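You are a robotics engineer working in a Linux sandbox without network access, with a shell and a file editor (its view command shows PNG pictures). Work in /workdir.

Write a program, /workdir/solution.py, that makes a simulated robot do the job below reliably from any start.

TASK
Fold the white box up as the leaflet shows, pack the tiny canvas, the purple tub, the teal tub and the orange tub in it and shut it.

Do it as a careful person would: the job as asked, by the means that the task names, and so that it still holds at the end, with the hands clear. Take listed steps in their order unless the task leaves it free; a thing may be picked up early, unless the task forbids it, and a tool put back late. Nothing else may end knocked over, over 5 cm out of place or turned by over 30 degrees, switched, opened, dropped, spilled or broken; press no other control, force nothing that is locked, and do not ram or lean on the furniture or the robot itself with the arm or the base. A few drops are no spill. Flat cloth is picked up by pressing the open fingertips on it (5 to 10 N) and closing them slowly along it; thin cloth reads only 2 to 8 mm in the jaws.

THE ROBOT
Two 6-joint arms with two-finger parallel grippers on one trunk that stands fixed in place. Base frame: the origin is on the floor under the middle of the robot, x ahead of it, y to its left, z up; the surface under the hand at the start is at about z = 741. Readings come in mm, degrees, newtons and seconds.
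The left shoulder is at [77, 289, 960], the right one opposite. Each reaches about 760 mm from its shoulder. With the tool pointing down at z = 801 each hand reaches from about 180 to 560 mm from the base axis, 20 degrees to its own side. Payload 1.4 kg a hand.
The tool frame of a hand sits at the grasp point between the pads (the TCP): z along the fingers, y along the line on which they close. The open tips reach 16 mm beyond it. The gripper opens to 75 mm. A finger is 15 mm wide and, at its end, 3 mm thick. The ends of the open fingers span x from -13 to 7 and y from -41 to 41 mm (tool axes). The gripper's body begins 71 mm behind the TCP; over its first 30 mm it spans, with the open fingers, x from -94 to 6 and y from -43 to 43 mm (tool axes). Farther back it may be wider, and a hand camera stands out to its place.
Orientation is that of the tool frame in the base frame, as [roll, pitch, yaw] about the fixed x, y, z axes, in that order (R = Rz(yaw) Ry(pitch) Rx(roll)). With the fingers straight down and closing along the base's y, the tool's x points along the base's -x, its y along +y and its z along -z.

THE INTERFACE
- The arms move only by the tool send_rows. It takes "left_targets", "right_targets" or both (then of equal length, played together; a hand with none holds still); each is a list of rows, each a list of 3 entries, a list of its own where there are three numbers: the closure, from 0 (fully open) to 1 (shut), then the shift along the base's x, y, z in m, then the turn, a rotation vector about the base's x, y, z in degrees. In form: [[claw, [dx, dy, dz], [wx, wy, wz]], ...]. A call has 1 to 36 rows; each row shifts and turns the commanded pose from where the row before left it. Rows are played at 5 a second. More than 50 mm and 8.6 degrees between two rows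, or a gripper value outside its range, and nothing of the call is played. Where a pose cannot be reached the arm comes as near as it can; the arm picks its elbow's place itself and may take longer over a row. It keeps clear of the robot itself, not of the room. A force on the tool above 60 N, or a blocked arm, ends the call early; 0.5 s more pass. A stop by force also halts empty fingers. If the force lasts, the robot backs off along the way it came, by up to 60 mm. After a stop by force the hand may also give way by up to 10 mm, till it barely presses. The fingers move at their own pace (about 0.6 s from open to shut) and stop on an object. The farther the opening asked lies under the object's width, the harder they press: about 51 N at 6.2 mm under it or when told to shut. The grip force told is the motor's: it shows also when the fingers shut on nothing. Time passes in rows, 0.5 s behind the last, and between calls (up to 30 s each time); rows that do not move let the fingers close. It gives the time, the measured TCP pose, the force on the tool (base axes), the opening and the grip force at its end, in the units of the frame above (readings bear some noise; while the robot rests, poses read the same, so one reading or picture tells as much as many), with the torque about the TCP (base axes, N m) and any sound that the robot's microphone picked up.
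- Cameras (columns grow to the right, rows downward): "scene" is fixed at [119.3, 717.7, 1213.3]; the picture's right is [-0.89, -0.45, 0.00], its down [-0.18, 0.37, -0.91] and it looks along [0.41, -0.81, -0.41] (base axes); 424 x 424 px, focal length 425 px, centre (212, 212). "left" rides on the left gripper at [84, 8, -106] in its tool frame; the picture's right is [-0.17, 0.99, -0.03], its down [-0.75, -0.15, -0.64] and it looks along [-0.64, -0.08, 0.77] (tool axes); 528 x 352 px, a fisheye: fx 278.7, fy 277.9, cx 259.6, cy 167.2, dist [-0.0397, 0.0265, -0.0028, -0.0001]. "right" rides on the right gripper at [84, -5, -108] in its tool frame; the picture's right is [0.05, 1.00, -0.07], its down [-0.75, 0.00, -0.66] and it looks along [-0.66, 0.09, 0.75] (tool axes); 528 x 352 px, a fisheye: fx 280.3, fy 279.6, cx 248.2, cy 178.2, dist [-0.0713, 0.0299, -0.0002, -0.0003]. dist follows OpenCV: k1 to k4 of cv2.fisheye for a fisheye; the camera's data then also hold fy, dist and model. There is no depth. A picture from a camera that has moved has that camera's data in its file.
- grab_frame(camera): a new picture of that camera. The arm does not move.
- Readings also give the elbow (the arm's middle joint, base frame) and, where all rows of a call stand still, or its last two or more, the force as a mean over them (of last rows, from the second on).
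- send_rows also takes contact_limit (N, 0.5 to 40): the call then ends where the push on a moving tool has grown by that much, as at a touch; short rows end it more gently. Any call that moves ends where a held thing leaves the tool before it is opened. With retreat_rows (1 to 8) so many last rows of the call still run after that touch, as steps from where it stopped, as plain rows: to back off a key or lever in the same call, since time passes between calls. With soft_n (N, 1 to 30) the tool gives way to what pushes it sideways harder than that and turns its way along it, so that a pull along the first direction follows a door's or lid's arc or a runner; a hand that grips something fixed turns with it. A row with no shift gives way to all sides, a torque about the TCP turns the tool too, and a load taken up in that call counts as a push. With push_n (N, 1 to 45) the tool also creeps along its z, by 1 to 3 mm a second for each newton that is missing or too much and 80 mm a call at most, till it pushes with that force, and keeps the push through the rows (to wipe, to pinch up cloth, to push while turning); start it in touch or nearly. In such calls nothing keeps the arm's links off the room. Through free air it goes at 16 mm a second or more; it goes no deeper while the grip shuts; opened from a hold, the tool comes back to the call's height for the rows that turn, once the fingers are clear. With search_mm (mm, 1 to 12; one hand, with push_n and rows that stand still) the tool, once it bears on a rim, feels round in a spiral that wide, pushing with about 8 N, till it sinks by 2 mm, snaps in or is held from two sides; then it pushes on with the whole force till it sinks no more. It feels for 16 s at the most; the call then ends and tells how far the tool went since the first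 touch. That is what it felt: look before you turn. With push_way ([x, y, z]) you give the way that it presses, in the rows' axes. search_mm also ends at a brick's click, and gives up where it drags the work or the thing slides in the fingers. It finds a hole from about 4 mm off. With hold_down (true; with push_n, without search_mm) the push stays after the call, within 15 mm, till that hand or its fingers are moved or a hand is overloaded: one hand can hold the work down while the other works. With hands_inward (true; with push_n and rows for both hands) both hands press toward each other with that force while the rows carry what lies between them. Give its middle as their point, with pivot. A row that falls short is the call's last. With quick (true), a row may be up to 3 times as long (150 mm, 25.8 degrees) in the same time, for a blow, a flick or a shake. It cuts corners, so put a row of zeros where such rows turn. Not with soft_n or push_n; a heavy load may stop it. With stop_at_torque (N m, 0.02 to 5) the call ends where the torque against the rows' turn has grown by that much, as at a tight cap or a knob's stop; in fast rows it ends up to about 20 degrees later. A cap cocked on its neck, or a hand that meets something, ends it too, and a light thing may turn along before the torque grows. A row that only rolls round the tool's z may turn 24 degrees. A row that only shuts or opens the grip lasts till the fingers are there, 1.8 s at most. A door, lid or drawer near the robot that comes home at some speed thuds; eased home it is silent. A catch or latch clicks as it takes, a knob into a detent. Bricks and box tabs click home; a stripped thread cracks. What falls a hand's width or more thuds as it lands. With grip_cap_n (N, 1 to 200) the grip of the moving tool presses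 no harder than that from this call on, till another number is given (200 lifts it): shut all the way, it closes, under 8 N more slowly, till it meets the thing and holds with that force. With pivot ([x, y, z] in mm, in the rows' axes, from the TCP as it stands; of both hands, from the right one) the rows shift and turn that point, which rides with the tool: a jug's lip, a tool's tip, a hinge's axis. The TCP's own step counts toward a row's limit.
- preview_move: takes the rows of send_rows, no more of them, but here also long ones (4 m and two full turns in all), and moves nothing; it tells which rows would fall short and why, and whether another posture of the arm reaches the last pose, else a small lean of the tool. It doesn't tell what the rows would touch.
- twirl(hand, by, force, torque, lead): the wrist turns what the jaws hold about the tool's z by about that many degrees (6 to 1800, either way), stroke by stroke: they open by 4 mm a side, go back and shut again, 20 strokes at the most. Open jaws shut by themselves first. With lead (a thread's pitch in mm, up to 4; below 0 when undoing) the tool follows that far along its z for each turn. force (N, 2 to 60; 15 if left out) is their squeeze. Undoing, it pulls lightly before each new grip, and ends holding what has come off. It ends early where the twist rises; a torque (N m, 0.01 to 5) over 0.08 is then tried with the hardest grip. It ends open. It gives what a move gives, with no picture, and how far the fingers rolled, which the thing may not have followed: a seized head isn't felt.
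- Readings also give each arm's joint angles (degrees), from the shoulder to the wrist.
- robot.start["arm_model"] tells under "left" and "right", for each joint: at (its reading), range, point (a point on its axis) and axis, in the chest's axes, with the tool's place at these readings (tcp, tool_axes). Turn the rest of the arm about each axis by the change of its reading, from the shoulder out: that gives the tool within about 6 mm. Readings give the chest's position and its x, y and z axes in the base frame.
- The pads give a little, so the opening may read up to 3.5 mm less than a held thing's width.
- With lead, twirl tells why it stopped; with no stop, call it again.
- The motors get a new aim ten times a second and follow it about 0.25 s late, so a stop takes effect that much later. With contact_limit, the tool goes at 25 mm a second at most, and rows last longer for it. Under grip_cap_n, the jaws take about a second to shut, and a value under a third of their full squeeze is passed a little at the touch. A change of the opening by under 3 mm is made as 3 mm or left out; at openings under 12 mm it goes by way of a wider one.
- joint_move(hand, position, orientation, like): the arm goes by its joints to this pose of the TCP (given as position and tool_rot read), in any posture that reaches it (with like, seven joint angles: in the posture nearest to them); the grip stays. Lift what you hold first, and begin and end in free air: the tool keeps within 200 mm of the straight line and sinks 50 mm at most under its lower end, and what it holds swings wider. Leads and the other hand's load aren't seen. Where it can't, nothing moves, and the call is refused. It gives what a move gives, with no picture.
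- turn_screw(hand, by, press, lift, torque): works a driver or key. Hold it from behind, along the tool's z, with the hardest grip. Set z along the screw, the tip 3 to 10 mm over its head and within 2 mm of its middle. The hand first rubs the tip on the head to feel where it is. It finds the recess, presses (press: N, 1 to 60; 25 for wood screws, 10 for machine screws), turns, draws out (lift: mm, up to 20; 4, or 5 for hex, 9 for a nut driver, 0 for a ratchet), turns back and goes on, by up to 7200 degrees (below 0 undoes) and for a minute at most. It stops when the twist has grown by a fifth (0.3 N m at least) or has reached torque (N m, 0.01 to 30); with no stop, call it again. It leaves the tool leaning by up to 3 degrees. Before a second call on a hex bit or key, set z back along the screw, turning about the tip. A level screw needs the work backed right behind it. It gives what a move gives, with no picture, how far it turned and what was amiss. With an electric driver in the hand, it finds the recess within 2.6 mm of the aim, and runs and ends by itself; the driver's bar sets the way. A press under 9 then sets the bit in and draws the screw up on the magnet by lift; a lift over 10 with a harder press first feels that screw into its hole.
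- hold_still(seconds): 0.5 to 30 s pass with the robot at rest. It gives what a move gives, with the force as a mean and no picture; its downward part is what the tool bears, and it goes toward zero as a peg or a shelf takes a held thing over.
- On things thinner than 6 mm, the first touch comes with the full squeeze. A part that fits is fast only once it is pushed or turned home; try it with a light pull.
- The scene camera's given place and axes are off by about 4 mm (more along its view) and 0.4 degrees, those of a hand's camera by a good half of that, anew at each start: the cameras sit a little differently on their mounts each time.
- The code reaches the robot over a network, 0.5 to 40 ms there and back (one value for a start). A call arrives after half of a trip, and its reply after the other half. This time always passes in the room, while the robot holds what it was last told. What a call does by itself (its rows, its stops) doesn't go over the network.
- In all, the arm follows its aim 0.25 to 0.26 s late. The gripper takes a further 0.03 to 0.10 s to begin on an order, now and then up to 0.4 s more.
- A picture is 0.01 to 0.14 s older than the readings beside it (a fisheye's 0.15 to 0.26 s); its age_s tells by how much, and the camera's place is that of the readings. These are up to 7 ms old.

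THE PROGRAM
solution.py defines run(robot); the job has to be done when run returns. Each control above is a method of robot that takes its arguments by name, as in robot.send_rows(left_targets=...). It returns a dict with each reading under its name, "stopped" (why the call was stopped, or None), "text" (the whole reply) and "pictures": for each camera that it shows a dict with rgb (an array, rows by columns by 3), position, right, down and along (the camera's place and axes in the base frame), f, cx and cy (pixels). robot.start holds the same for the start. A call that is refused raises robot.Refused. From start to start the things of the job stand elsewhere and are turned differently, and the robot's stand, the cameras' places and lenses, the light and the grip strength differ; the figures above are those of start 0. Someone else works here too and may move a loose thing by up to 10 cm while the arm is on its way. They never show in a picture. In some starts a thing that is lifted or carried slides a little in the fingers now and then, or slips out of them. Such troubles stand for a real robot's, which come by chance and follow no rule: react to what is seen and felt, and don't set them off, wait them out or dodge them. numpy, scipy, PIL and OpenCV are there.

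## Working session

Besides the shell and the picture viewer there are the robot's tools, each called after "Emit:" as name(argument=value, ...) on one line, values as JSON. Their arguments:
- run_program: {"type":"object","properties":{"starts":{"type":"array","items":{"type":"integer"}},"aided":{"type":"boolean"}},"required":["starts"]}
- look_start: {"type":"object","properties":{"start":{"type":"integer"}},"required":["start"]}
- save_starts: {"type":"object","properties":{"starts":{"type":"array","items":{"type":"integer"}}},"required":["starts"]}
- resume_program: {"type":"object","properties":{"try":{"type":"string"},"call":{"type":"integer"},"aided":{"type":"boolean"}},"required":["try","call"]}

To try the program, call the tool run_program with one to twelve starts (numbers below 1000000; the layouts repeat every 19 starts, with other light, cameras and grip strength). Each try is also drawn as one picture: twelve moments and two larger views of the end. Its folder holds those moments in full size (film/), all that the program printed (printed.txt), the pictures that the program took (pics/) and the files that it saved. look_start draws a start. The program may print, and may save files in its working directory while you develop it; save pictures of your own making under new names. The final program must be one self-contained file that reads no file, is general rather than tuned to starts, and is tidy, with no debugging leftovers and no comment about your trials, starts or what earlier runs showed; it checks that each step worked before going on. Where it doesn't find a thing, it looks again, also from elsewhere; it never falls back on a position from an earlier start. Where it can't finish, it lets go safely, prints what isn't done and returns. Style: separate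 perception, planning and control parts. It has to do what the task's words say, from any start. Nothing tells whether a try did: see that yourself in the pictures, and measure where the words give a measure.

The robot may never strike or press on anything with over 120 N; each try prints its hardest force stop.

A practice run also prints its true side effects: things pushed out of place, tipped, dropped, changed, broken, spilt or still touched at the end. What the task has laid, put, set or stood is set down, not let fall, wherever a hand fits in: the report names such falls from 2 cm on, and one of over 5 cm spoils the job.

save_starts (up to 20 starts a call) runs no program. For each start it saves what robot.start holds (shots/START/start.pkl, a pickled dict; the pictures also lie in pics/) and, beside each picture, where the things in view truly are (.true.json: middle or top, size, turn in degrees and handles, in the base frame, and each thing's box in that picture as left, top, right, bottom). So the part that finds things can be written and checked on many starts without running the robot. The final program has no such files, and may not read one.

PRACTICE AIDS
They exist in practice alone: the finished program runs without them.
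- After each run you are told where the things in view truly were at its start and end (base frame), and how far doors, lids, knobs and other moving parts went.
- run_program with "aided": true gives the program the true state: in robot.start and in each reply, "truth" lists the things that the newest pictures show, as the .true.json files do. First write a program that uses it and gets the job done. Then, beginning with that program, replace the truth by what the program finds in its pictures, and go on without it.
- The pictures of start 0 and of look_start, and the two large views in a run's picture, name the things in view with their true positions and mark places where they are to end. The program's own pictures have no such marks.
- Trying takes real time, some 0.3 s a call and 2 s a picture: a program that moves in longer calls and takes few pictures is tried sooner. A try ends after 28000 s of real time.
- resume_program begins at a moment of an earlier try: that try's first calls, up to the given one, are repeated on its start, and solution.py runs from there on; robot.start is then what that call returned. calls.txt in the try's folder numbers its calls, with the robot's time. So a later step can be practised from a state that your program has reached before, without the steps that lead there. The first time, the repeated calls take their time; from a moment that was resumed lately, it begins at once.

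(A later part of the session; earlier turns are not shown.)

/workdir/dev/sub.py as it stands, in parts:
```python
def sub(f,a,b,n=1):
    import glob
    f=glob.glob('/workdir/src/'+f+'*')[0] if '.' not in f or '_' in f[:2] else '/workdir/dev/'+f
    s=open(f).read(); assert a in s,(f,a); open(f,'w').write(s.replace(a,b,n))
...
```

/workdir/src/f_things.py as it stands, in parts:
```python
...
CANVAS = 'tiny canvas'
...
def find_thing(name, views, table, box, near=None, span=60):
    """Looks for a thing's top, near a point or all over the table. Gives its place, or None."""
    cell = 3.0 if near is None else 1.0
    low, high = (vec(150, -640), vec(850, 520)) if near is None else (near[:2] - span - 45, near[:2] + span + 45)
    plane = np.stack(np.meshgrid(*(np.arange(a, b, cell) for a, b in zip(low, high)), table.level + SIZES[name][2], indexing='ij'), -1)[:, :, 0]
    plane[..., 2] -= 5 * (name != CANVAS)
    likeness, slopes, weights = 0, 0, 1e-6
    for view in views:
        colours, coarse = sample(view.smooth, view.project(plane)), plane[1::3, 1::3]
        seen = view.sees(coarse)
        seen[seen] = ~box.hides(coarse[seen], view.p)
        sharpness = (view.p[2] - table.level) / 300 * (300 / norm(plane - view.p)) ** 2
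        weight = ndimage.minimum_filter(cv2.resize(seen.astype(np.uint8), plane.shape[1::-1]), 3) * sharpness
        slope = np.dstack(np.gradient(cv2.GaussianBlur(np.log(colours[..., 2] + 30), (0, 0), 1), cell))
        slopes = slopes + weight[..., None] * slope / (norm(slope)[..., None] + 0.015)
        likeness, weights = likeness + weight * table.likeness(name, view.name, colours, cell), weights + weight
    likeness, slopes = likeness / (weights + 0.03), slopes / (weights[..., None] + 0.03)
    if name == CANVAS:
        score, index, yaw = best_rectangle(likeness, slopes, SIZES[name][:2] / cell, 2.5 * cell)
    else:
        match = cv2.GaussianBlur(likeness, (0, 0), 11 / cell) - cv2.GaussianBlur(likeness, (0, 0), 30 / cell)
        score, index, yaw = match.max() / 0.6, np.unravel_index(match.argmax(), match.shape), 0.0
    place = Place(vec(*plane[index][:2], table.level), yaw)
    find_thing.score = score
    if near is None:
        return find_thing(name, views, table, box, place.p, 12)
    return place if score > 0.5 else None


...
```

```bash
cd /workdir && sed -n 261,500p src/j_job.py; cat dev/n.py dev/y.py dev/mk dev/L dev/dr
```

```text
                return
            flat = angle < 8
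            inset = -3.0 * (name == 'top') if flat else min(width + 3, 70 - width * cos(angle))
            lean, gap = (-1.5, width + inset + 4) if flat else (0, OPEN)
            if attempt == 0:
                self.travel(hand, shifted(Astride(arm, self.world.box, stance, inset).pose(lean, gap), Z * 12))
                self.survey(hand)
            astride = Astride(arm, self.world.box, stance, inset)
            hands.approach(hand, shifted(astride.pose(lean, gap), Z * 5))
            pinned = astride.pose(lean, gap, PIN_FORCE, 0.5 * flat)
            hands.move(hand, shifted(hands.aim(hand), -Z * 6), pinned, step=5, rest=1, grip_cap_n=200)
            if flat:
                reached = 46 if name == 'top' else 40
                over, back = astride.pry(reached)
                hands.move(hand, astride.pose(lean, gap - 4, PIN_FORCE, 0.5, squeeze=3), rest=1)
            else:
                over, back, reached = astride.stroke(angle, goal)
            hands.move(hand, over[0], *over, rest=10 if reached > 150 else 1)
            hands.move(hand, *back, astride.pose(2, OPEN, 1), shifted(astride.pose(2, OPEN), Z * 5))
            self.survey(hand, {moving: springs_back_to(reached - 8)})
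        raise Trouble(f'the {name} does not stay folded')

    def press_side(self, name):
        """Presses a side wall hard over, so that it comes to rest upright."""
        hands, arm, side = self.hands, self.arms['left'], PANELS[name].outward[0]
        for force in (25, 30, 35):
            box = self.world.box
            if box.angles[name] >= 85:
                return
            self.travel('left', side_pose(box, name, min(box.angles[name] - 12, 65)))
            hands.move('left', *(arm.pressing(side_pose(box, name, angle), box.R @ vec(-side * sin(angle), 0, cos(angle)) * 3)
                                 for angle in np.linspace(75, 140, 8)), rest=1)
            for _ in range(2):
                hands.move('left', arm.pressing(hands.pose('left')._replace(gap=0), box.R @ vec(-0.2 * side, 0, -1) * force), step=5, rest=3)
            hands.move('left', hands.pose('left')._replace(gap=0), step=5)
            hands.move('left', *(side_pose(box, name, angle) for angle in np.linspace(140, 65, 10)))
            hands.rise('left', 45)
            hands.grip('left', OPEN)
            self.survey('left', {name: 88, name.replace('side', 'front ear'): -10, name.replace('side', 'back ear'): -10})
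        if self.world.box.angles[name] < 82:
            raise Trouble(f'the {name} does not stay upright')

    def fold_first_side(self):
        """Folds up whichever side wall is easiest to get at where the blank lies, as a handle."""
        box = self.world.box
        spaces = {hand: self.space(hand, alone=True) for hand in HANDS}

        def room(stance):
            space = spaces[stance.hand]
            prying, stroking = (Astride(space.arm, box, stance, inset) for inset in (0, 25))
            poses = [prying.pose(0, 56), shifted(stroking.pose(0, OPEN), Z * 70), stroking.pose(54, 55, PIN_FORCE)]
            return min(self.world.table.inside(prying.pin) - 30, *map(space.fit, poses))

        stances = [Stance(*stance, 0) for stance in product(('near side', 'far side'), HANDS, (90, -90))]
        begun = [stance for stance in stances if box.angles[stance.name] > 8]
        stance = max(begun or stances, key=lambda stance: min(room(stance), 40) - 0.1 * abs(norm(box.hinge(stance.name)[0] - self.arms[stance.hand].base) - 420))
        self.rest(stance.hand)
        self.watch(OTHER[stance.hand], box.hinge(stance.name)[0])
        self.crease(stance, 145, 60)

    def fold_sides(self):
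        sides = ('near side', 'far side')
        if min(map(self.opening, sides)) < 60:
            self.watch('right', self.world.box.origin)
            for name in sides:
                self.crease(STANCES[name], 145, 60)
        self.hold_down('right', 0, -165, 25)
        for name in reversed(sides):
            self.press_side(name)
        self.lift_off('right')

    def fold_ear(self, name, hand, goal, enough):
        """Takes an ear by its upper edge and swings it far in, so that it comes to rest square to its wall."""
        hands, wall = self.hands, PANELS[name].parent
        for more in (0, 5, 9, None):
            box = self.world.box
            start = box.angles[name]
            if start >= enough:
                return
            if more is None:
                raise Trouble(f'the {name} does not stay folded in')
            around, taken = ear_pose(box, name, 60, {}), max(start, 35)
            self.travel(hand, self.arms[hand].raised(around, 30))
            hands.move(hand, around, ear_pose(box, name, 40, {name: (start + taken) / 2}),
                       *(ear_pose(box, name, gap, {name: taken, wall: 89}) for gap in (20, 0)), step=12, rest=2, grip_cap_n=200)
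            swing_in = [ear_pose(box, name, 0, {name: angle, wall: 89}) for angle in np.linspace(taken, goal + more, 12)]
            hands.move(hand, *(pose for pose in swing_in if self.arms[hand].reaches(pose, 2)), rest=8)
            hands.move(hand, *(ear_pose(box, name, 0, {name: angle, wall: 89}) for angle in (140, 125, 110, 97)))
            hands.grip(hand, 30)
            hands.rise(hand, 35)
            hands.grip(hand, OPEN)
            self.survey(hand, {name: 87})

    def fold_back_ears(self):
        self.hold_down('left', 0, 110, 10)
        for name in ('far back ear', 'near back ear'):
            self.fold_ear(name, 'right', 165, 85)
        self.lift_off('left')

    def fold_front_ears(self):
        self.hold_down('right', 0, -165, 25)
        self.crease(STANCES['top'], 46, 9)
        for name in ('far front ear', 'near front ear'):
            self.fold_ear(name, 'left', 158, 80)
        self.lift_off('right')

    def push_along(self, hand, x, stations, bias, follow=0.6, other=None):
        """Leads a fingertip through stations over the front wall (left hand) or the back wall (right hand).

        `bias` is what has to be added to the soft arm's aim; it is kept up to date.
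        """
        box, arm = self.world.box, self.arms[hand]
        for wall, panel, radius, lean, gap, *push in stations:
            tip, reach = box.at(x, *beyond_wall(arm.side, wall, panel, radius)), vec(0, -arm.side * (gap + FINGER_END) / 2, TIP_REACH)
            R = box.tool(0, lean, -90 * arm.side)
            aim = arm.pressing(Pose(tip + bias - R @ reach, R, gap), box.R @ vec(0, *push), tip + bias)
            self.hands.move_both({hand: [aim], **({OTHER[hand]: [other]} if other else {})}, step=10, rest=1)
            pose = self.hands.pose(hand)
            bias[:] = np.clip(bias + follow * (tip - pose.p - pose.R @ reach), -8, 8)
            if self.hands.force(hand)[2] > 25:
                raise Trouble('the card has jammed')

    def fold_front(self):
        """Pushes the front wall up, rolls its hem over the ears and presses the tabs into their slots."""
        hands, x = self.hands, -52
        self.hold_down('right', -10, -38, 15)
        box = self.survey('left')
        y, z = beyond_wall(1, 0, self.opening('top'), 50)
        outside, under = (tips_at(box.at(x, y + ahead, max(z - 11, 5)), box.tool(0, 40, -90), 0) for ahead in (20, 0))
        self.travel('left', shifted(outside, Z * 8))
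        hands.approach('left', outside)
        hands.move('left', shifted(hands.aim('left'), under.p - outside.p), step=8)
        self.push_along('left', x, ROLLING, np.zeros(3))

        def pinch(height, lean, gap):
            R = box.tool(0, lean, 180)
            return Pose(box.at(x, 77.5, height) - R[:, 2] * TIP_REACH, R, gap)

        hands.move('left', pinch(30, 0, 13), pinch(28, 25, 13), step=8, rest=1)
        hands.clicks = 0
        hands.grip('left', 0, rest=5, grip_cap_n=7)
        for height in (10, 3, -3, -9, -15):
            if hands.clicks < 2 and hands.force('left')[2] < 40:
                hands.move('left', pinch(height, 25, 0), step=4, rest=2)
        hands.move('left', hands.pose('left')._replace(gap=0))
        hands.grip('left', 40, grip_cap_n=200)
        hands.rise('left', 65)
        self.lift_off('right')
        self.watch('right', box.origin)
        self.survey('left', {'front': 90, 'top': 90, 'inner': 90})
        if hands.clicks < 2:
            raise Trouble('the tabs of the front wall did not click home')

    def fold_lid_flaps(self):
        self.watch('left', self.world.box.at(0, -210, 0))
        self.crease(STANCES['near wing'], 165, 84)
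        self.crease(STANCES['far wing'], 165, 84)
        self.crease(STANCES['flap'], 112, 52)

    def raise_back(self):
        """Folds the back wall up once, with the left hand holding the tray; the lid then stands off the table."""
        hands, box = self.hands, self.world.box
        holding = tips_at(box.at(-40, 77.4, 30), box.tool(0), 30)
        self.travel('left', shifted(holding, Z * 35))
        hands.approach('left', holding)
        hands.grip('left', 0, rest=2, grip_cap_n=30)
        hands.move('left', shifted(hands.aim('left'), -Z * 4))

        def at_flap(angle, gap):
            return Pose(box.folded({'back': angle, 'flap': 90}).on('flap', (0, -320, CARD / 2)), box.R @ rot_x(0.7 * (5 - angle)) @ tool(0, 35), gap)

        if box.angles['back'] < 8:
            around = shifted(at_flap(0, 60), box.R @ vec(0, -12, 0))
            self.travel('right', shifted(around, Z * 35))
            hands.move('right', around, at_flap(0, 20), rest=1)
            hands.grip('right', 0, rest=2, grip_cap_n=200)
            hands.move('right', *(at_flap(angle, 0) for angle in range(5, 56, 5)), rest=3)
            hands.move('right', *(at_flap(angle, 0) for angle in (50, 40, 30, 20)))
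            hands.grip('right', 60)
            hands.rise('right', 50)
            box = self.survey('right', {'back': 14, 'lid': 0, 'flap': box.angles['flap']})
        self.reach_under_lid()
        self.push_along('right', 0, RAISING, np.zeros(3), follow=0)
        hands.move('right', shifted(hands.aim('right'), box.R @ vec(0, -70, 0)))
        hands.grip('left', 30, grip_cap_n=200)
        hands.rise('left', 45)
        self.survey('right', {'back': 29, 'lid': 0})

    def reach_under_lid(self):
        box = self.world.box
        _, y, z = box.local(box.on('lid', (0, -284, 0)))
        if z < 20:
            raise Trouble('the lid does not stand off the table')
        outside, under = (tips_at(box.at(0, y + ahead, max(z - 35, 7)), box.tool(0, 48, 90), 0) for ahead in (-35, 20))
        self.travel('right', outside)
        self.hands.move('right', under)

    def shut(self):
        """The right hand swings the lid over, while the left one backs the box and then guides the flap in."""
        hands, bias = self.hands, np.zeros(3)

        def in_front(y, z):
            R = self.world.box.tool(-90, 45)
            return Pose(self.world.box.at(0, y, z) - R[:, 2] * TIP_REACH, R, 60)

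        def at_flap(off=4, **angles):
            _, y, z = self.world.box.local(self.world.box.folded(angles).on('flap', (0, -308, 0)))
            return in_front(y + off, z - 4)

        self.travel('left', in_front(110, 55))
        self.survey('left')
        hands.approach('left', in_front(85, 40))
        self.reach_under_lid()
        self.push_along('right', 0, SWINGING, bias)
        hands.move('left', in_front(125, 45), step=15)
        box = self.survey('left', {'back': 88, 'lid': 56, 'flap': self.world.box.angles['flap']})
        hands.move('left', at_flap(25, flap=min(box.angles['flap'], 60)), at_flap(flap=85), step=10, rest=1)
        hands.approach('left', at_flap(flap=105))
        extra = hands.aim('left').p - at_flap(flap=105).p
        for station, lid in zip(TUCKING, (64, 71, 79)):
            self.push_along('right', 0, [station], bias, 0, shifted(at_flap(back=90, lid=lid, flap=104), extra))
        hands.move('left', in_front(110, 70))
        self.push_along('right', 0, CLOSING, bias)
        hands.move('right', hands.aim('right'), rest=25)
        hands.grip('right', OPEN)
        self.lift_off('right', 90)
        self.rest('right')
        box = self.survey('left', {'back': 90, 'lid': 90, 'flap': 90})
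        if box.angles['back'] + box.angles['lid'] < 175:
            raise Trouble('the lid does not stay shut')
        self.rest('left')

    def steps(self):
        return [self.look_round, self.make_room, self.fold_first_side, self.draw_box, self.calibrate, self.fold_sides, self.fold_back_ears,
                self.fold_front_ears, self.fold_front, self.fold_lid_flaps, self.raise_back, self.pack, self.shut]

# ---- dev harness
import pickle, builtins, glob, traceback, time, sys
np.set_printoptions(precision=1,suppress=True,linewidth=220)
_LOG=[]
def log(*a): builtins.print(*a,**(dict(file=_LOG[0],flush=True) if _LOG else {}))
TRUE={'far side':'left side','near side':'right side','far front ear':'left front ear','near front ear':'right front ear','far back ear':'left back ear','near back ear':'right back ear','front':'front wall','top':'wall top','inner':'inner wall','back':'back wall','lid':'lid','flap':'lid flap','far wing':'left lid wing','near wing':'right lid wing'}
def short(n): return ''.join(w[0] for w in n.split()) if ' ' in n else n
class Spy:
    def __init__(s,r):
        s.r=r; s.start={k:v for k,v in r.start.items() if k!='truth'}; s.Refused=r.Refused; s.n=0; s.angles={}; s.box=None; s.items={}; s.fresh=set(); s.tilt=0; s.z=None; s.k=0; s.note(r.start); s.f=open('shots.bin','wb')
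    def note(s,o):
        T={t['name'].replace('white box ',''):t for t in o.get('truth') or []}
        for k,v in TRUE.items():
            if v in T: s.angles[k]=T[v]['now']; s.fresh.add(k)
        for k,t in T.items():
            if 'tub' in k or 'canvas' in k or 'leaflet' in k: s.items[k]=t
        if s.box and 'back wall' not in T:
            if 'lid' in T:
                q=s.box.local(vec(*T['lid']['pivot'])); s.angles['back']=atan2(q[2]-.8,-79.7-q[1]) if 'white box' in T and q[2]>6 else s.angles.get('back',0)
        if 'white box' in T:
            t=T['white box']; s.tilt=t['tilt']; s.fresh.add('floor')
            if s.z is None: s.z=t['centre'][2]-.8
            b=Box((0,0,0),0,s.angles); A=[vec(0,0,0)];B=[t['centre']]
            for k,v in TRUE.items():
                if v in T and 'wing' not in k and 'ear' not in k: A.append(b.hinge(k)[0]);B.append(T[v]['pivot'])
            A,B=np.array(A)[:,:2],np.array(B)[:,:2]; a,c=A-A.mean(0),B-B.mean(0); y0=wrap(t['yaw']+180)
            y=atan2(np.sum(a[:,0]*c[:,1]-a[:,1]*c[:,0]),np.sum(a*c)) if len(A)>2 else y0; y=np.clip(y,y0-.5,y0+.5)
            c=np.clip(B.mean(0)-rot_z(y)[:2,:2]@A.mean(0),B[0]-.5,B[0]+.5); s.box=Box((*c,s.z),y,s.angles)
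        elif s.box: s.box=s.box.folded(s.angles)
        s.T=T
    def send_rows(s,**k):
        s.n+=1; s.fresh=set(); o=s.r.send_rows(**k)
        extra=[l for l in o['text'].split('\n') if not l.startswith(('left_','right_','chest','t:')) and 'joints allow' not in l]
        if extra and 'left the tool' not in str(extra): log(f'  #{s.n}',str(extra)[:170])
        o.pop('truth',None); return o
    def hold_still(s,**k): s.n+=1; return s.r.hold_still(**k)
    def grab_frame(s,camera):
        s.n+=1; o=s.r.grab_frame(camera=camera); s.note(o); o.pop('truth',None); return o
_view_init=View.__init__
def _vi(v,name,pic,H):
    _view_init(v,name,pic,H); s=H.robot; v.k=s.k; s.k+=1
    tag='/'.join(f.name for f in traceback.extract_stack()[:-1] if f.name not in('<module>','run','view','<listcomp>','main','w') and 'solution' in f.filename)
    pickle.dump(dict(cam=name,pic=pic,tag=tag,n=s.n,o={k:x for k,x in H.reading.items() if k not in('pictures','text','truth')},sent={h:tuple(H.sent[h]) for h in HANDS},T=s.T,box=s.box and (s.box.origin,s.box.yaw,dict(s.angles)),items=dict(s.items),
        extra={**{h:H.arms[h].errors for h in HANDS},'scene':H.scene_errors},gauge=getattr(s,'gauge',None)),s.f); s.f.flush()
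View.__init__=_vi
import zlib,base64
DRY=False; TRUTH=True; UNTIL=None; STATE=None; ONLY=None
def gauged(J):
    r=J.robot; b,tb=Box(*r.gauge[0]),Box(*r.gauge[1]); return Box(b.at(*tb.local(r.box.origin)),r.box.yaw+b.yaw-tb.yaw,r.box.angles)
def true_place(J,n):
    r=J.robot; b,tb=Box(*r.gauge[0]),Box(*r.gauge[1]); t=r.items[n]; return Place(b.at(*tb.local(vec(*t['centre'][:2],t['foot_top_z'][0]))),t['yaw']+b.yaw-tb.yaw)
def I(v): return ','.join(f'{x:.0f}' for x in np.ravel(v)).replace('-0','0')
_solve=Calibration.solve
def _s(C):
    b=_solve(C); r=C.hands.robot; r.gauge=((b.origin,b.yaw),(r.box.origin,r.box.yaw)); return b
Calibration.solve=_s
_survey=Worker.survey
def _sv(J,hand,expected=None,*a,**k):
    bad=''
    try: _survey(J,hand,expected,*a,**k)
    except Trouble as e:
        bad=' LOST'
        if not TRUTH: log('  lost',J.robot.k); raise
    b,t=J.world.box,gauged(J); r=J.robot; A=lambda b,n:b.angles[n]+(n=='inner')*b.angles['top']
    pickle.dump(dict(k=r.k,hand=hand,expected=expected,before=getattr(J,'before',None),true=(t.origin,t.yaw,t.angles)),r.g); r.g.flush(); J.before=(t.origin,t.yaw,t.angles)
    log(f"  s{r.k} {I(t.origin[:2])}/{t.yaw:.0f} e{I((b.origin-t.origin)[:2])}",*[f"{short(n)}={A(t,n):.0f}"+(f"({A(b,n)-A(t,n):+.0f})" if abs(A(b,n)-A(t,n))>2.5 else '') for n in NAMES if n!='top' and (n in (expected or ()) or abs(A(b,n)-A(t,n))>6)],bad,*['TILT']*(r.tilt>3))
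    if TRUTH: J.world.box=t.moved(b.origin,b.yaw) if norm(b.origin-t.origin)<4 and abs(b.yaw-t.yaw)<1.5 else t
    return J.world.box
Worker.survey=_sv
_carry=Carrier.carry
def _c(J,P):
    n=P.name; was=J.world.things[n].p; _carry(J,P); t=true_place(J,n)
    log(f"  {n[:4]} {P.hand[0]}{np.degrees(np.arccos(-P.take.R[2,2])):.0f} {I(was[:2])}>{I(P.goal.p[:2])} c{P.cost:.0f} off {I(t.p-P.goal.p)} e{I((J.world.things[n].p-t.p)[:2])}",*[f"TILT{J.robot.items[n]['tilt']}"]*(J.robot.items[n]['tilt']>3))
Carrier.carry=_c
def save_state(J,name):
    W=J.world; r=J.robot; B=lambda b:b and (b.origin,b.yaw,b.angles)
    D=dict(step=name,n=r.n,errors={h:J.arms[h].errors for h in HANDS},scene=J.hands.scene_errors,sent={h:tuple(J.hands.sent[h]) for h in HANDS},box=B(W.box),work=B(J.work),table=W.table and W.table.__dict__,
           things={k:tuple(v) for k,v in W.things.items()},spy=dict(angles=r.angles,items=r.items,z=r.z,gauge=getattr(r,'gauge',None)),spybox=B(r.box))
    open(f'state_{name}.txt','w').write(f'{r.n} '+base64.b64encode(zlib.compress(pickle.dumps(D))).decode())
def load_state(J,text):
    D=pickle.loads(zlib.decompress(base64.b64decode(text))); W=J.world; r=J.robot
    for h in HANDS: J.arms[h].errors=D['errors'][h]; J.hands.sent[h]=Pose(*D['sent'][h])
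    J.hands.scene_errors=D['scene']; W.box=Box(*D['box']); J.work=Box(*D['work']); W.table=Table.__new__(Table); W.table.__dict__=D['table']; W.things={k:Place(*v) for k,v in D['things'].items()}
    r.__dict__.update(D['spy']); r.box=Box(*D['spybox']); r.n=D['n']; return D['step']
def run(robot):
    _LOG.append(open('log.txt','w')); r=Spy(robot); r.g=open('surveys.bin','wb'); J=Folder(r); t0=time.time(); steps=J.steps()
    if STATE: first=load_state(J,STATE); steps=steps[[s.__name__ for s in steps].index(first):]
    try:
        for s in steps:
            if ONLY and s.__name__ not in ONLY: continue
            save_state(J,s.__name__); log(f"{s.__name__} #{r.n} t{J.hands.reading['t']:.0f}"); s()
            if s.__name__=='look_round': log('  work',I(J.work.origin),'box',I(J.world.box.origin),*[n for n in THINGS if n not in J.world.things])
            if s.__name__==UNTIL: break
        log(f"END #{r.n} t{J.hands.reading['t']:.0f} real {time.time()-t0:.0f}")
    except Exception as e:
        log('ERR',f'#{r.n} k{r.k}',repr(e),*[f'{f.name}:{f.lineno}' for f in traceback.extract_tb(e.__traceback__)[1:]])
        if not DRY: [J.view(c) for c in CAMERAS]
_cr=Folder.crease
def _cr2(J,st,*a): log('  *',short(st.name),st.hand[0],st.facing); _cr(J,st,*a)
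Folder.crease=_cr2
_travel=Worker.travel
def _t(J,hand,goal,rest=1,**k):
    try: _travel(J,hand,goal,rest,**k)
    except Trouble as e:
        if 'free way' in str(e):
            S=J.space(hand,**k)
            for nm,p in (('from',J.hands.aim(hand)),('to',goal)):
                o=[]
                for z in (0,30,60,90):
                    q=shifted(p,Z*z); C=S.arm.capsules(q); o.append(I([S.arm.margin(*S.arm.nominal(q.p,q.R)),capsule_gap(C,S.other),body_gap(C),point_gap(C,S.obstacles)]))
                log('  ',nm,I(p.p),'joint,other,body,obst',*o)
        raise
Worker.travel=_t
#!/bin/bash
cd /workdir/dev; cat ../src/[a-z]_*.py n.py "$@" > ../solution.py
#!/bin/bash
r=${1:-$(ls ../runs | tail -1 | cut -c1-3)}; for d in $(ls -d ../runs/$(printf %03d $((10#$r)))_start${2:-*} | sort -V); do echo "== ${d##*start}"; tr '\n' '~' < $d/log.txt | sed -E 's/ *~ +/ | /g; s/~/\n/g; s/ +/ /g' | grep -v "left the tool" ; done
#!/bin/bash
export OMP_NUM_THREADS=1; ./mk y.py; python3 dry3.py "[0,1,2,4,5,7]" > /tmp/a.txt 2>&1 & python3 dry3.py "[9,10,13,15,16,17]" > /tmp/b.txt 2>&1; wait; cat /tmp/a.txt /tmp/b.txt | sed 's/ off 0,0,-\?[0-9] e0,0//g'
```

```bash
cd /workdir/dev && cat dry3.py stub.py sub.py p.py m6.py sheet.py
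```

```text
import sys,os,pickle,json,glob,numpy as np
g={}; exec(compile(open('/workdir/solution.py').read(),'/workdir/solution.py','exec'),g); globals().update({k:v for k,v in g.items() if not k.startswith('__')})
class Fake:
    class Refused(Exception): pass
    def __init__(s,o):
        s.start=o; s.o=dict(o); s.n=0; s.H=Hands(s); s.S=dict(s.H.sent)
    def send_rows(s,left_targets=None,right_targets=None,**k):
        s.n+=1; T=dict(left=left_targets,right=right_targets); w=bd=99
        for i in range(len(left_targets or right_targets)):
            for h in HANDS:
                if T[h]: c,d,r=T[h][i]; s.S[h]=Pose(s.S[h].p+vec(*d)*1000,rot(r)@s.S[h].R,75*(1-c))
            C=[s.H.arms[h].capsules(s.S[h]) for h in HANDS]; w=min(w,capsule_gap(*C)); bd=min(bd,*map(body_gap,C))
        if w<3 or bd<3: print('call',s.n,'arm gap %.0f'%w,'body %.0f'%bd,s.S['left'].p,s.S['right'].p,[f.name for f in traceback.extract_stack()][3:-5])
        for h in HANDS: s.o[h+'_position']=list(s.S[h].p); s.o[h+'_tool_rot']=list(Rotation.from_matrix(s.S[h].R).as_euler('xyz',degrees=True)); s.o[h+'_finger_gap']=s.S[h].gap
        s.o['text']='t:'; s.o['stopped']=None; return dict(s.o)
    def grab_frame(s,camera): s.n+=1; return dict(pictures=s.start['pictures'])
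    def hold_still(s,seconds): s.n+=1; return dict(s.o)
_d=f'/tmp/dry/{os.getpid()}'; os.makedirs(_d,exist_ok=True); os.chdir(_d)
for a in eval(sys.argv[1]):
    o=pickle.load(open(f'/workdir/shots/{a}/start.pkl','rb')); o['truth']=sum([json.load(open(f'/workdir/shots/{a}/pics/000_{c}.true.json'))['things'] for c in ('left','right','scene')],[])
    T={t['name']:t for t in o['truth']}; tb=Box(vec(*T['white box']['centre'])-Z*.8,wrap(T['white box']['yaw']+180))
    g['find_blank']=lambda *a:tb; Calibration.add=lambda s,v:True; Calibration.solve=lambda s:s.blanks[-1]
    if os.path.exists('/workdir/dev/stub.py'): exec(open('/workdir/dev/stub.py').read())
    _LOG.clear(); f=Fake(o); run(f); t=open('log.txt').read(); print(a,'calls',f.n,*[l.strip() for l in t.split('\n') if l.startswith(('ERR','END','  '))],sep=' | ')
g['DRY']=True
def _lr(J):
    J.world.box=tb; r=J.robot; r.gauge=((tb.origin,tb.yaw),)*2; r.box=tb; r.note=lambda o:0
    t=Table.__new__(Table); t.__dict__=pickle.load(open(f'/tmp/tb{a}.pkl','rb')); t.level=tb.origin[2]; J.world.table=t; J.work=work_place(t); J.world.things={n:true_place(J,n)._replace(p=vec(*T[n]['centre'][:2],t.level)) for n in THINGS}
_lr.__name__='look_round'; Worker.look_round=_lr
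Worker.view=lambda J,c:None
def _sv2(J,hand,expected=None,*a,**k):
    b=J.world.box.folded(expected or {}); fr=sys._getframe(1)
    if 0 and fr.f_code.co_name=='draw_box' and J.hands.pose(hand).p[2]<b.origin[2]+25: b=part_way(b,J.work,fr.f_locals['part'])
    if fr.f_code.co_name=='crease' and fr.f_locals.get('reached',0)>160 and expected: b=b.folded({n:90 for n in expected})
    J.world.box=b; return b
Worker.survey=_sv2
def _loc(J,n,hand): J.robot.items[n]={**J.robot.items[n],'centre':list(J.world.things[n].p)}; return True
Carrier.locate=_loc; Carrier.holds=lambda J,h:True
Hands.clicks=property(lambda s:2,lambda s,v:0)
if not hasattr(Worker,'_lf'):
    Worker._lf=Worker.look_from
    def _lf(J,h,p):
        v=J._lf(h,p)
        if not v: log('  skip',h,I(p.p))
        return v
    Worker.look_from=_lf
def sub(f,a,b,n=1):
    import glob
    f=glob.glob('/workdir/src/'+f+'*')[0] if '.' not in f or '_' in f[:2] else '/workdir/dev/'+f
    s=open(f).read(); assert a in s,(f,a); open(f,'w').write(s.replace(a,b,n))
def cut(f,a,b,new):
    import glob
    f=glob.glob('/workdir/src/'+f+'*')[0]; s=open(f).read(); i=s.index(a); j=s.index(b,i) if b else len(s); open(f,'w').write(s[:i]+new+s[j:])
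import glob,pickle,time,sys,json
for _f in sorted(glob.glob('/workdir/src/[a-z]_*.py')): exec(compile(open(_f).read(),_f,'exec'))
from sheet import load,tile,rundir
np.set_printoptions(precision=1,suppress=True,linewidth=220)
def hands_for(o,errors=None,sent=None):
    class R: start=o
    H=Hands(R)
    if sent: H.sent={h:Pose(*sent[h]) for h in HANDS}
    for h in errors or ():
        if h=='scene': H.scene_errors=errors[h]
        else: H.arms[h].errors=errors[h]
    return H
def view_of(s,errors=None): return View(s['cam'],s['pic'],hands_for(s['o'],errors or s.get('extra'),s.get('sent')))
def short(n): return ''.join(w[0] for w in n.split()) if ' ' in n else n
def draw(v,box,k=1.5):
    im=cv2.resize(v.rgb[:,:,::-1],None,fx=k,fy=k,interpolation=cv2.INTER_CUBIC); e=Edges(v,box,2); o,t=e.found()
    for uv,w in zip(e.uv,t/e.weight): cv2.circle(im,tuple(((uv+.5)*k*16-8).astype(int)),16,(0,200,0) if w>.4 else (0,0,255),-1,cv2.LINE_AA,4)
    return im if v.name=='scene' else im[::-1,::-1].copy()
def start_of(i):
    d=pickle.load(open(f'/workdir/shots/{i}/start.pkl','rb')); T={}
    for c in ('scene','left','right'):
        for t in json.load(open(f'/workdir/shots/{i}/pics/000_{c}.true.json'))['things']: T[t['name']]=t
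    return d,T
ALL=(0,1,2,4,5,7,9,10,13,15,16,17)
def surveyed(st):
    D=pickle.load(open(f'/tmp/sv{st}.pkl','rb')); b=Box(*D['box']); tb=Box(*D['true'][:2]); V=[view_of(s,D['E']) for s in D['S']]
    return V,b,D['T'],lambda p:b.at(*tb.local(vec(*p)))
from p import *
import zlib,base64
def state(run,name):
    D=pickle.loads(zlib.decompress(base64.b64decode(open(rundir(run)+f'/state_{name}.txt').read().split()[1]))); t=Table.__new__(Table); t.__dict__=D['table']; return D,t
def G(s):
    b,tb=Box(*s['gauge'][0]),Box(*s['gauge'][1]); g=lambda p:b.at(*tb.local(vec(*p))); return g,Box(g(s['box'][0]),s['box'][1]+b.yaw-tb.yaw,s['box'][2])
if __name__=='__main__':
  for run in sys.argv[1:]:
    D,t=state(run,'make_room'); o=run
    for k,s in enumerate(load(run)):
        if s['tag'].endswith('locate'):
            v=view_of(s); g,b=G(s); tip=v.p+v.R[:,2]*170
            n=min([n for n in THINGS if n in s['T']],key=lambda n:norm(g(s['T'][n]['centre'])-tip)); p=g(s['T'][n]['centre']); P=find_thing(n,[v],t,b,p+[5,5,0],35)
            o+=f" | {k} {n[:2]} {find_thing.score:.2f} "+(','.join('%.0f'%x for x in (P.p-p)[:2]) if P else '-')
    print(o)
import sys,pickle,cv2,numpy as np,glob
def load(run):
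    d=rundir(run)
    if glob.glob(d+'/shots.pkl'): return pickle.load(open(d+'/shots.pkl','rb'))
    f=open(d+'/shots.bin','rb'); S=[]
    while True:
        try: S.append(pickle.load(f))
        except Exception: return S
def rundir(run):
    run=str(run); r,_,st=run.partition(':')
    if r=='last': r=max(int(s.split('/')[-1].split('_')[0]) for s in glob.glob('/workdir/runs/*'))
    return sorted(glob.glob(f'/workdir/runs/{int(r):03d}_start{st or "*"}'))[0]
def tile(ims,cols):
    H=max(i.shape[0] for i in ims);W=max(i.shape[1] for i in ims)
    rows=(len(ims)+cols-1)//cols; out=np.zeros((rows*H,cols*W,3),np.uint8)
    for k,i in enumerate(ims): out[k//cols*H:k//cols*H+i.shape[0],k%cols*W:k%cols*W+i.shape[1]]=i
    return out
if __name__=='__main__':
    S=load(sys.argv[1]); sel=eval(sys.argv[2]) if len(sys.argv)>2 and sys.argv[2]!='all' else range(len(S)); sc=float(sys.argv[3]) if len(sys.argv)>3 else 1
    ims=[]
    for k in [k for k in sel if k<len(S)]:
        s=S[k]; im=s['pic']['rgb'][:,:,::-1]
        if s['cam']!='scene': im=im[::-1,::-1]
        else: im=im[72:]
        im=(255*(im/255.)**0.8).astype(np.uint8)
        im=cv2.resize(im,None,fx=sc,fy=sc,interpolation=cv2.INTER_CUBIC if sc>1 else cv2.INTER_AREA)
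        cv2.putText(im,f"{k} #{s['n']} {s['cam']} {s['tag']}",(4,14),0,0.5,(0,255,255),1); ims.append(im)
    cv2.imwrite('/workdir/v/s.png',tile(ims,min(len(ims),max(1,int(1600/(528*sc))))))
```

```bash
cd /workdir/dev && python3 m6.py 56:5 56:7 56:9 && python3 - <<'E'
from sub import *
sub('f',"plane[..., 2] -= 5 * (name != CANVAS)","plane[..., 2] -= 10 * (name != CANVAS)")
E
python3 m6.py 56:5 56:7 56:9; ./L 56
```

```text
56:5 | 14 or 0.99 6,-1 | 15 or 0.93 17,-5 | 16 ti 1.16 3,4 | 17 ti 1.25 3,0
56:7 | 14 pu 1.01 -1,0 | 18 pu 1.01 -2,1 | 22 pu 1.01 -2,2 | 26 pu 1.01 -2,2 | 30 pu 1.01 -1,2 | 31 pu 0.91 0,3 | 32 ti 1.28 -10,1 | 33 ti 1.28 -3,1 | 34 or 0.99 -1,1 | 35 or 1.01 -3,1 | 39 or 1.00 -3,1 | 43 or 1.01 -4,-1 | 47 or 0.99 -1,2 | 51 or 1.00 -2,0
56:9 | 14 te 0.97 -6,0 | 15 te 1.00 -1,0 | 16 ti 1.02 -5,-5 | 17 ti 0.80 -5,-2 | 18 pu 0.90 0,-1 | 19 pu 0.92 2,-2
56:5 | 14 or 0.99 8,-2 | 15 or 0.94 19,-6 | 16 ti 1.16 3,4 | 17 ti 1.25 3,0
56:7 | 14 pu 1.02 -3,-2 | 18 pu 1.02 -4,-1 | 22 pu 1.02 -4,0 | 26 pu 1.02 -4,0 | 30 pu 1.02 -3,0 | 31 pu 0.92 0,1 | 32 ti 1.28 -10,1 | 33 ti 1.28 -3,1 | 34 or 0.98 6,11 | 35 or 1.01 4,8 | 39 or 1.00 4,7 | 43 or 1.01 3,6 | 47 or 0.99 6,9 | 51 or 1.00 5,7
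56:9 | 14 te 0.98 3,-3 | 15 te 1.00 8,-1 | 16 ti 1.02 -5,-5 | 17 ti 0.80 -5,-2 | 18 pu 0.87 23,-9 | 19 pu 0.89 17,-14
== 5
look_round #0 t0 | work 370,65,734 box 390,96,734
make_room #21 t39 | oran l0 514,265>540,260 c0 off -6,5,0 e13,-8 | tiny r24 588,-113>612,-184 c2 off -3,0,0 e1,-2
draw_box #63 t118 | s24 390,96/15 e1,-3 | s27 384,91/15 e-2,-2 | s30 383,90/15 e-2,-3 | s33 383,90/16 e-2,-3 | s36 380,90/16 e-3,-3 | s39 380,90/16 e-1,-1 | s42 380,90/16 e0,-3 | s45 366,79/17 e-3,-3 | s48 363,77/17 e-1,-3 | s51 363,77/17 e-2,-3 | s54 363,77/17 e-2,-2 | s57 363,77/17 e-3,-3 
ERR #118 k57 Trouble('the box does not slide to its work place') draw_box:1495
== 7
look_round #0 t0 | work 370,65,740 box 267,-152,740
make_room #21 t37 | purp l0 482,-3>564,200 c0 off -82,-202,0 e-1,0 | purp l0 481,-2>564,200 c0 off -82,-202,0 e0,0 | purp l0 482,-2>564,200 c0 off -82,-202,0 e-1,0 | purp l0 481,-2>564,200 c0 off -82,-202,0 e-1,0 | purp l0 481,-2>564,200 c0 off 0,-5,0 e-4,-2 | tiny r0 505,-187>456,-388 c1 off 5,-1,0 e-4,0 | oran r36 537,26>348,-400 c4 off 162,501,0 e0,4 | oran r36 510,105>348,-400 c4 off 162,501,0 e-1,0 | oran r36 509,101>348,-400 c4 off 162,501,0 e-1,-1 | oran r36 509,100>348,-400 c4 off 162,501,0 e-1,-1 | oran r36 509,100>348,-400 c4 off 162,501,0 e-1,-1 | oran r36 509,100>348,-400 c4 off 162,501,0 e-1,0
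ERR #143 k55 Trouble('the orange tub could not be moved') make_room:1473
== 9
look_round #0 t0 | work 395,65,744 box 419,13,744
make_room #21 t40 | teal l36 638,116>576,260 c4 off 2,-2,0 e1,-1 | tiny r45 663,-49>612,-244 c4 off 8,1,0 e-5,-1 | purp l50 753,263>600,-136 c5 off 10,-8,0 e3,-2
draw_box #82 t144 | s23 419,13/-10 e0,0 | s26 409,42/-10 e-2,1 | s29 406,53/-9 e-2,1 | s32 404,57/-9 e-2,0 | s35 404,58/-9 e-2,0 | s38 404,58/-9 e-2,0 | s41 403,59/-9 e-2,0 | s44 403,59/-9 e-2,0 | s47 403,59/-9 e-2,0 | s50 403,59/-9 e-1,0 | s53 403,59/-9 e-1,0 
ERR #130 k53 Trouble('the box does not slide to its work place') draw_box:1495
```

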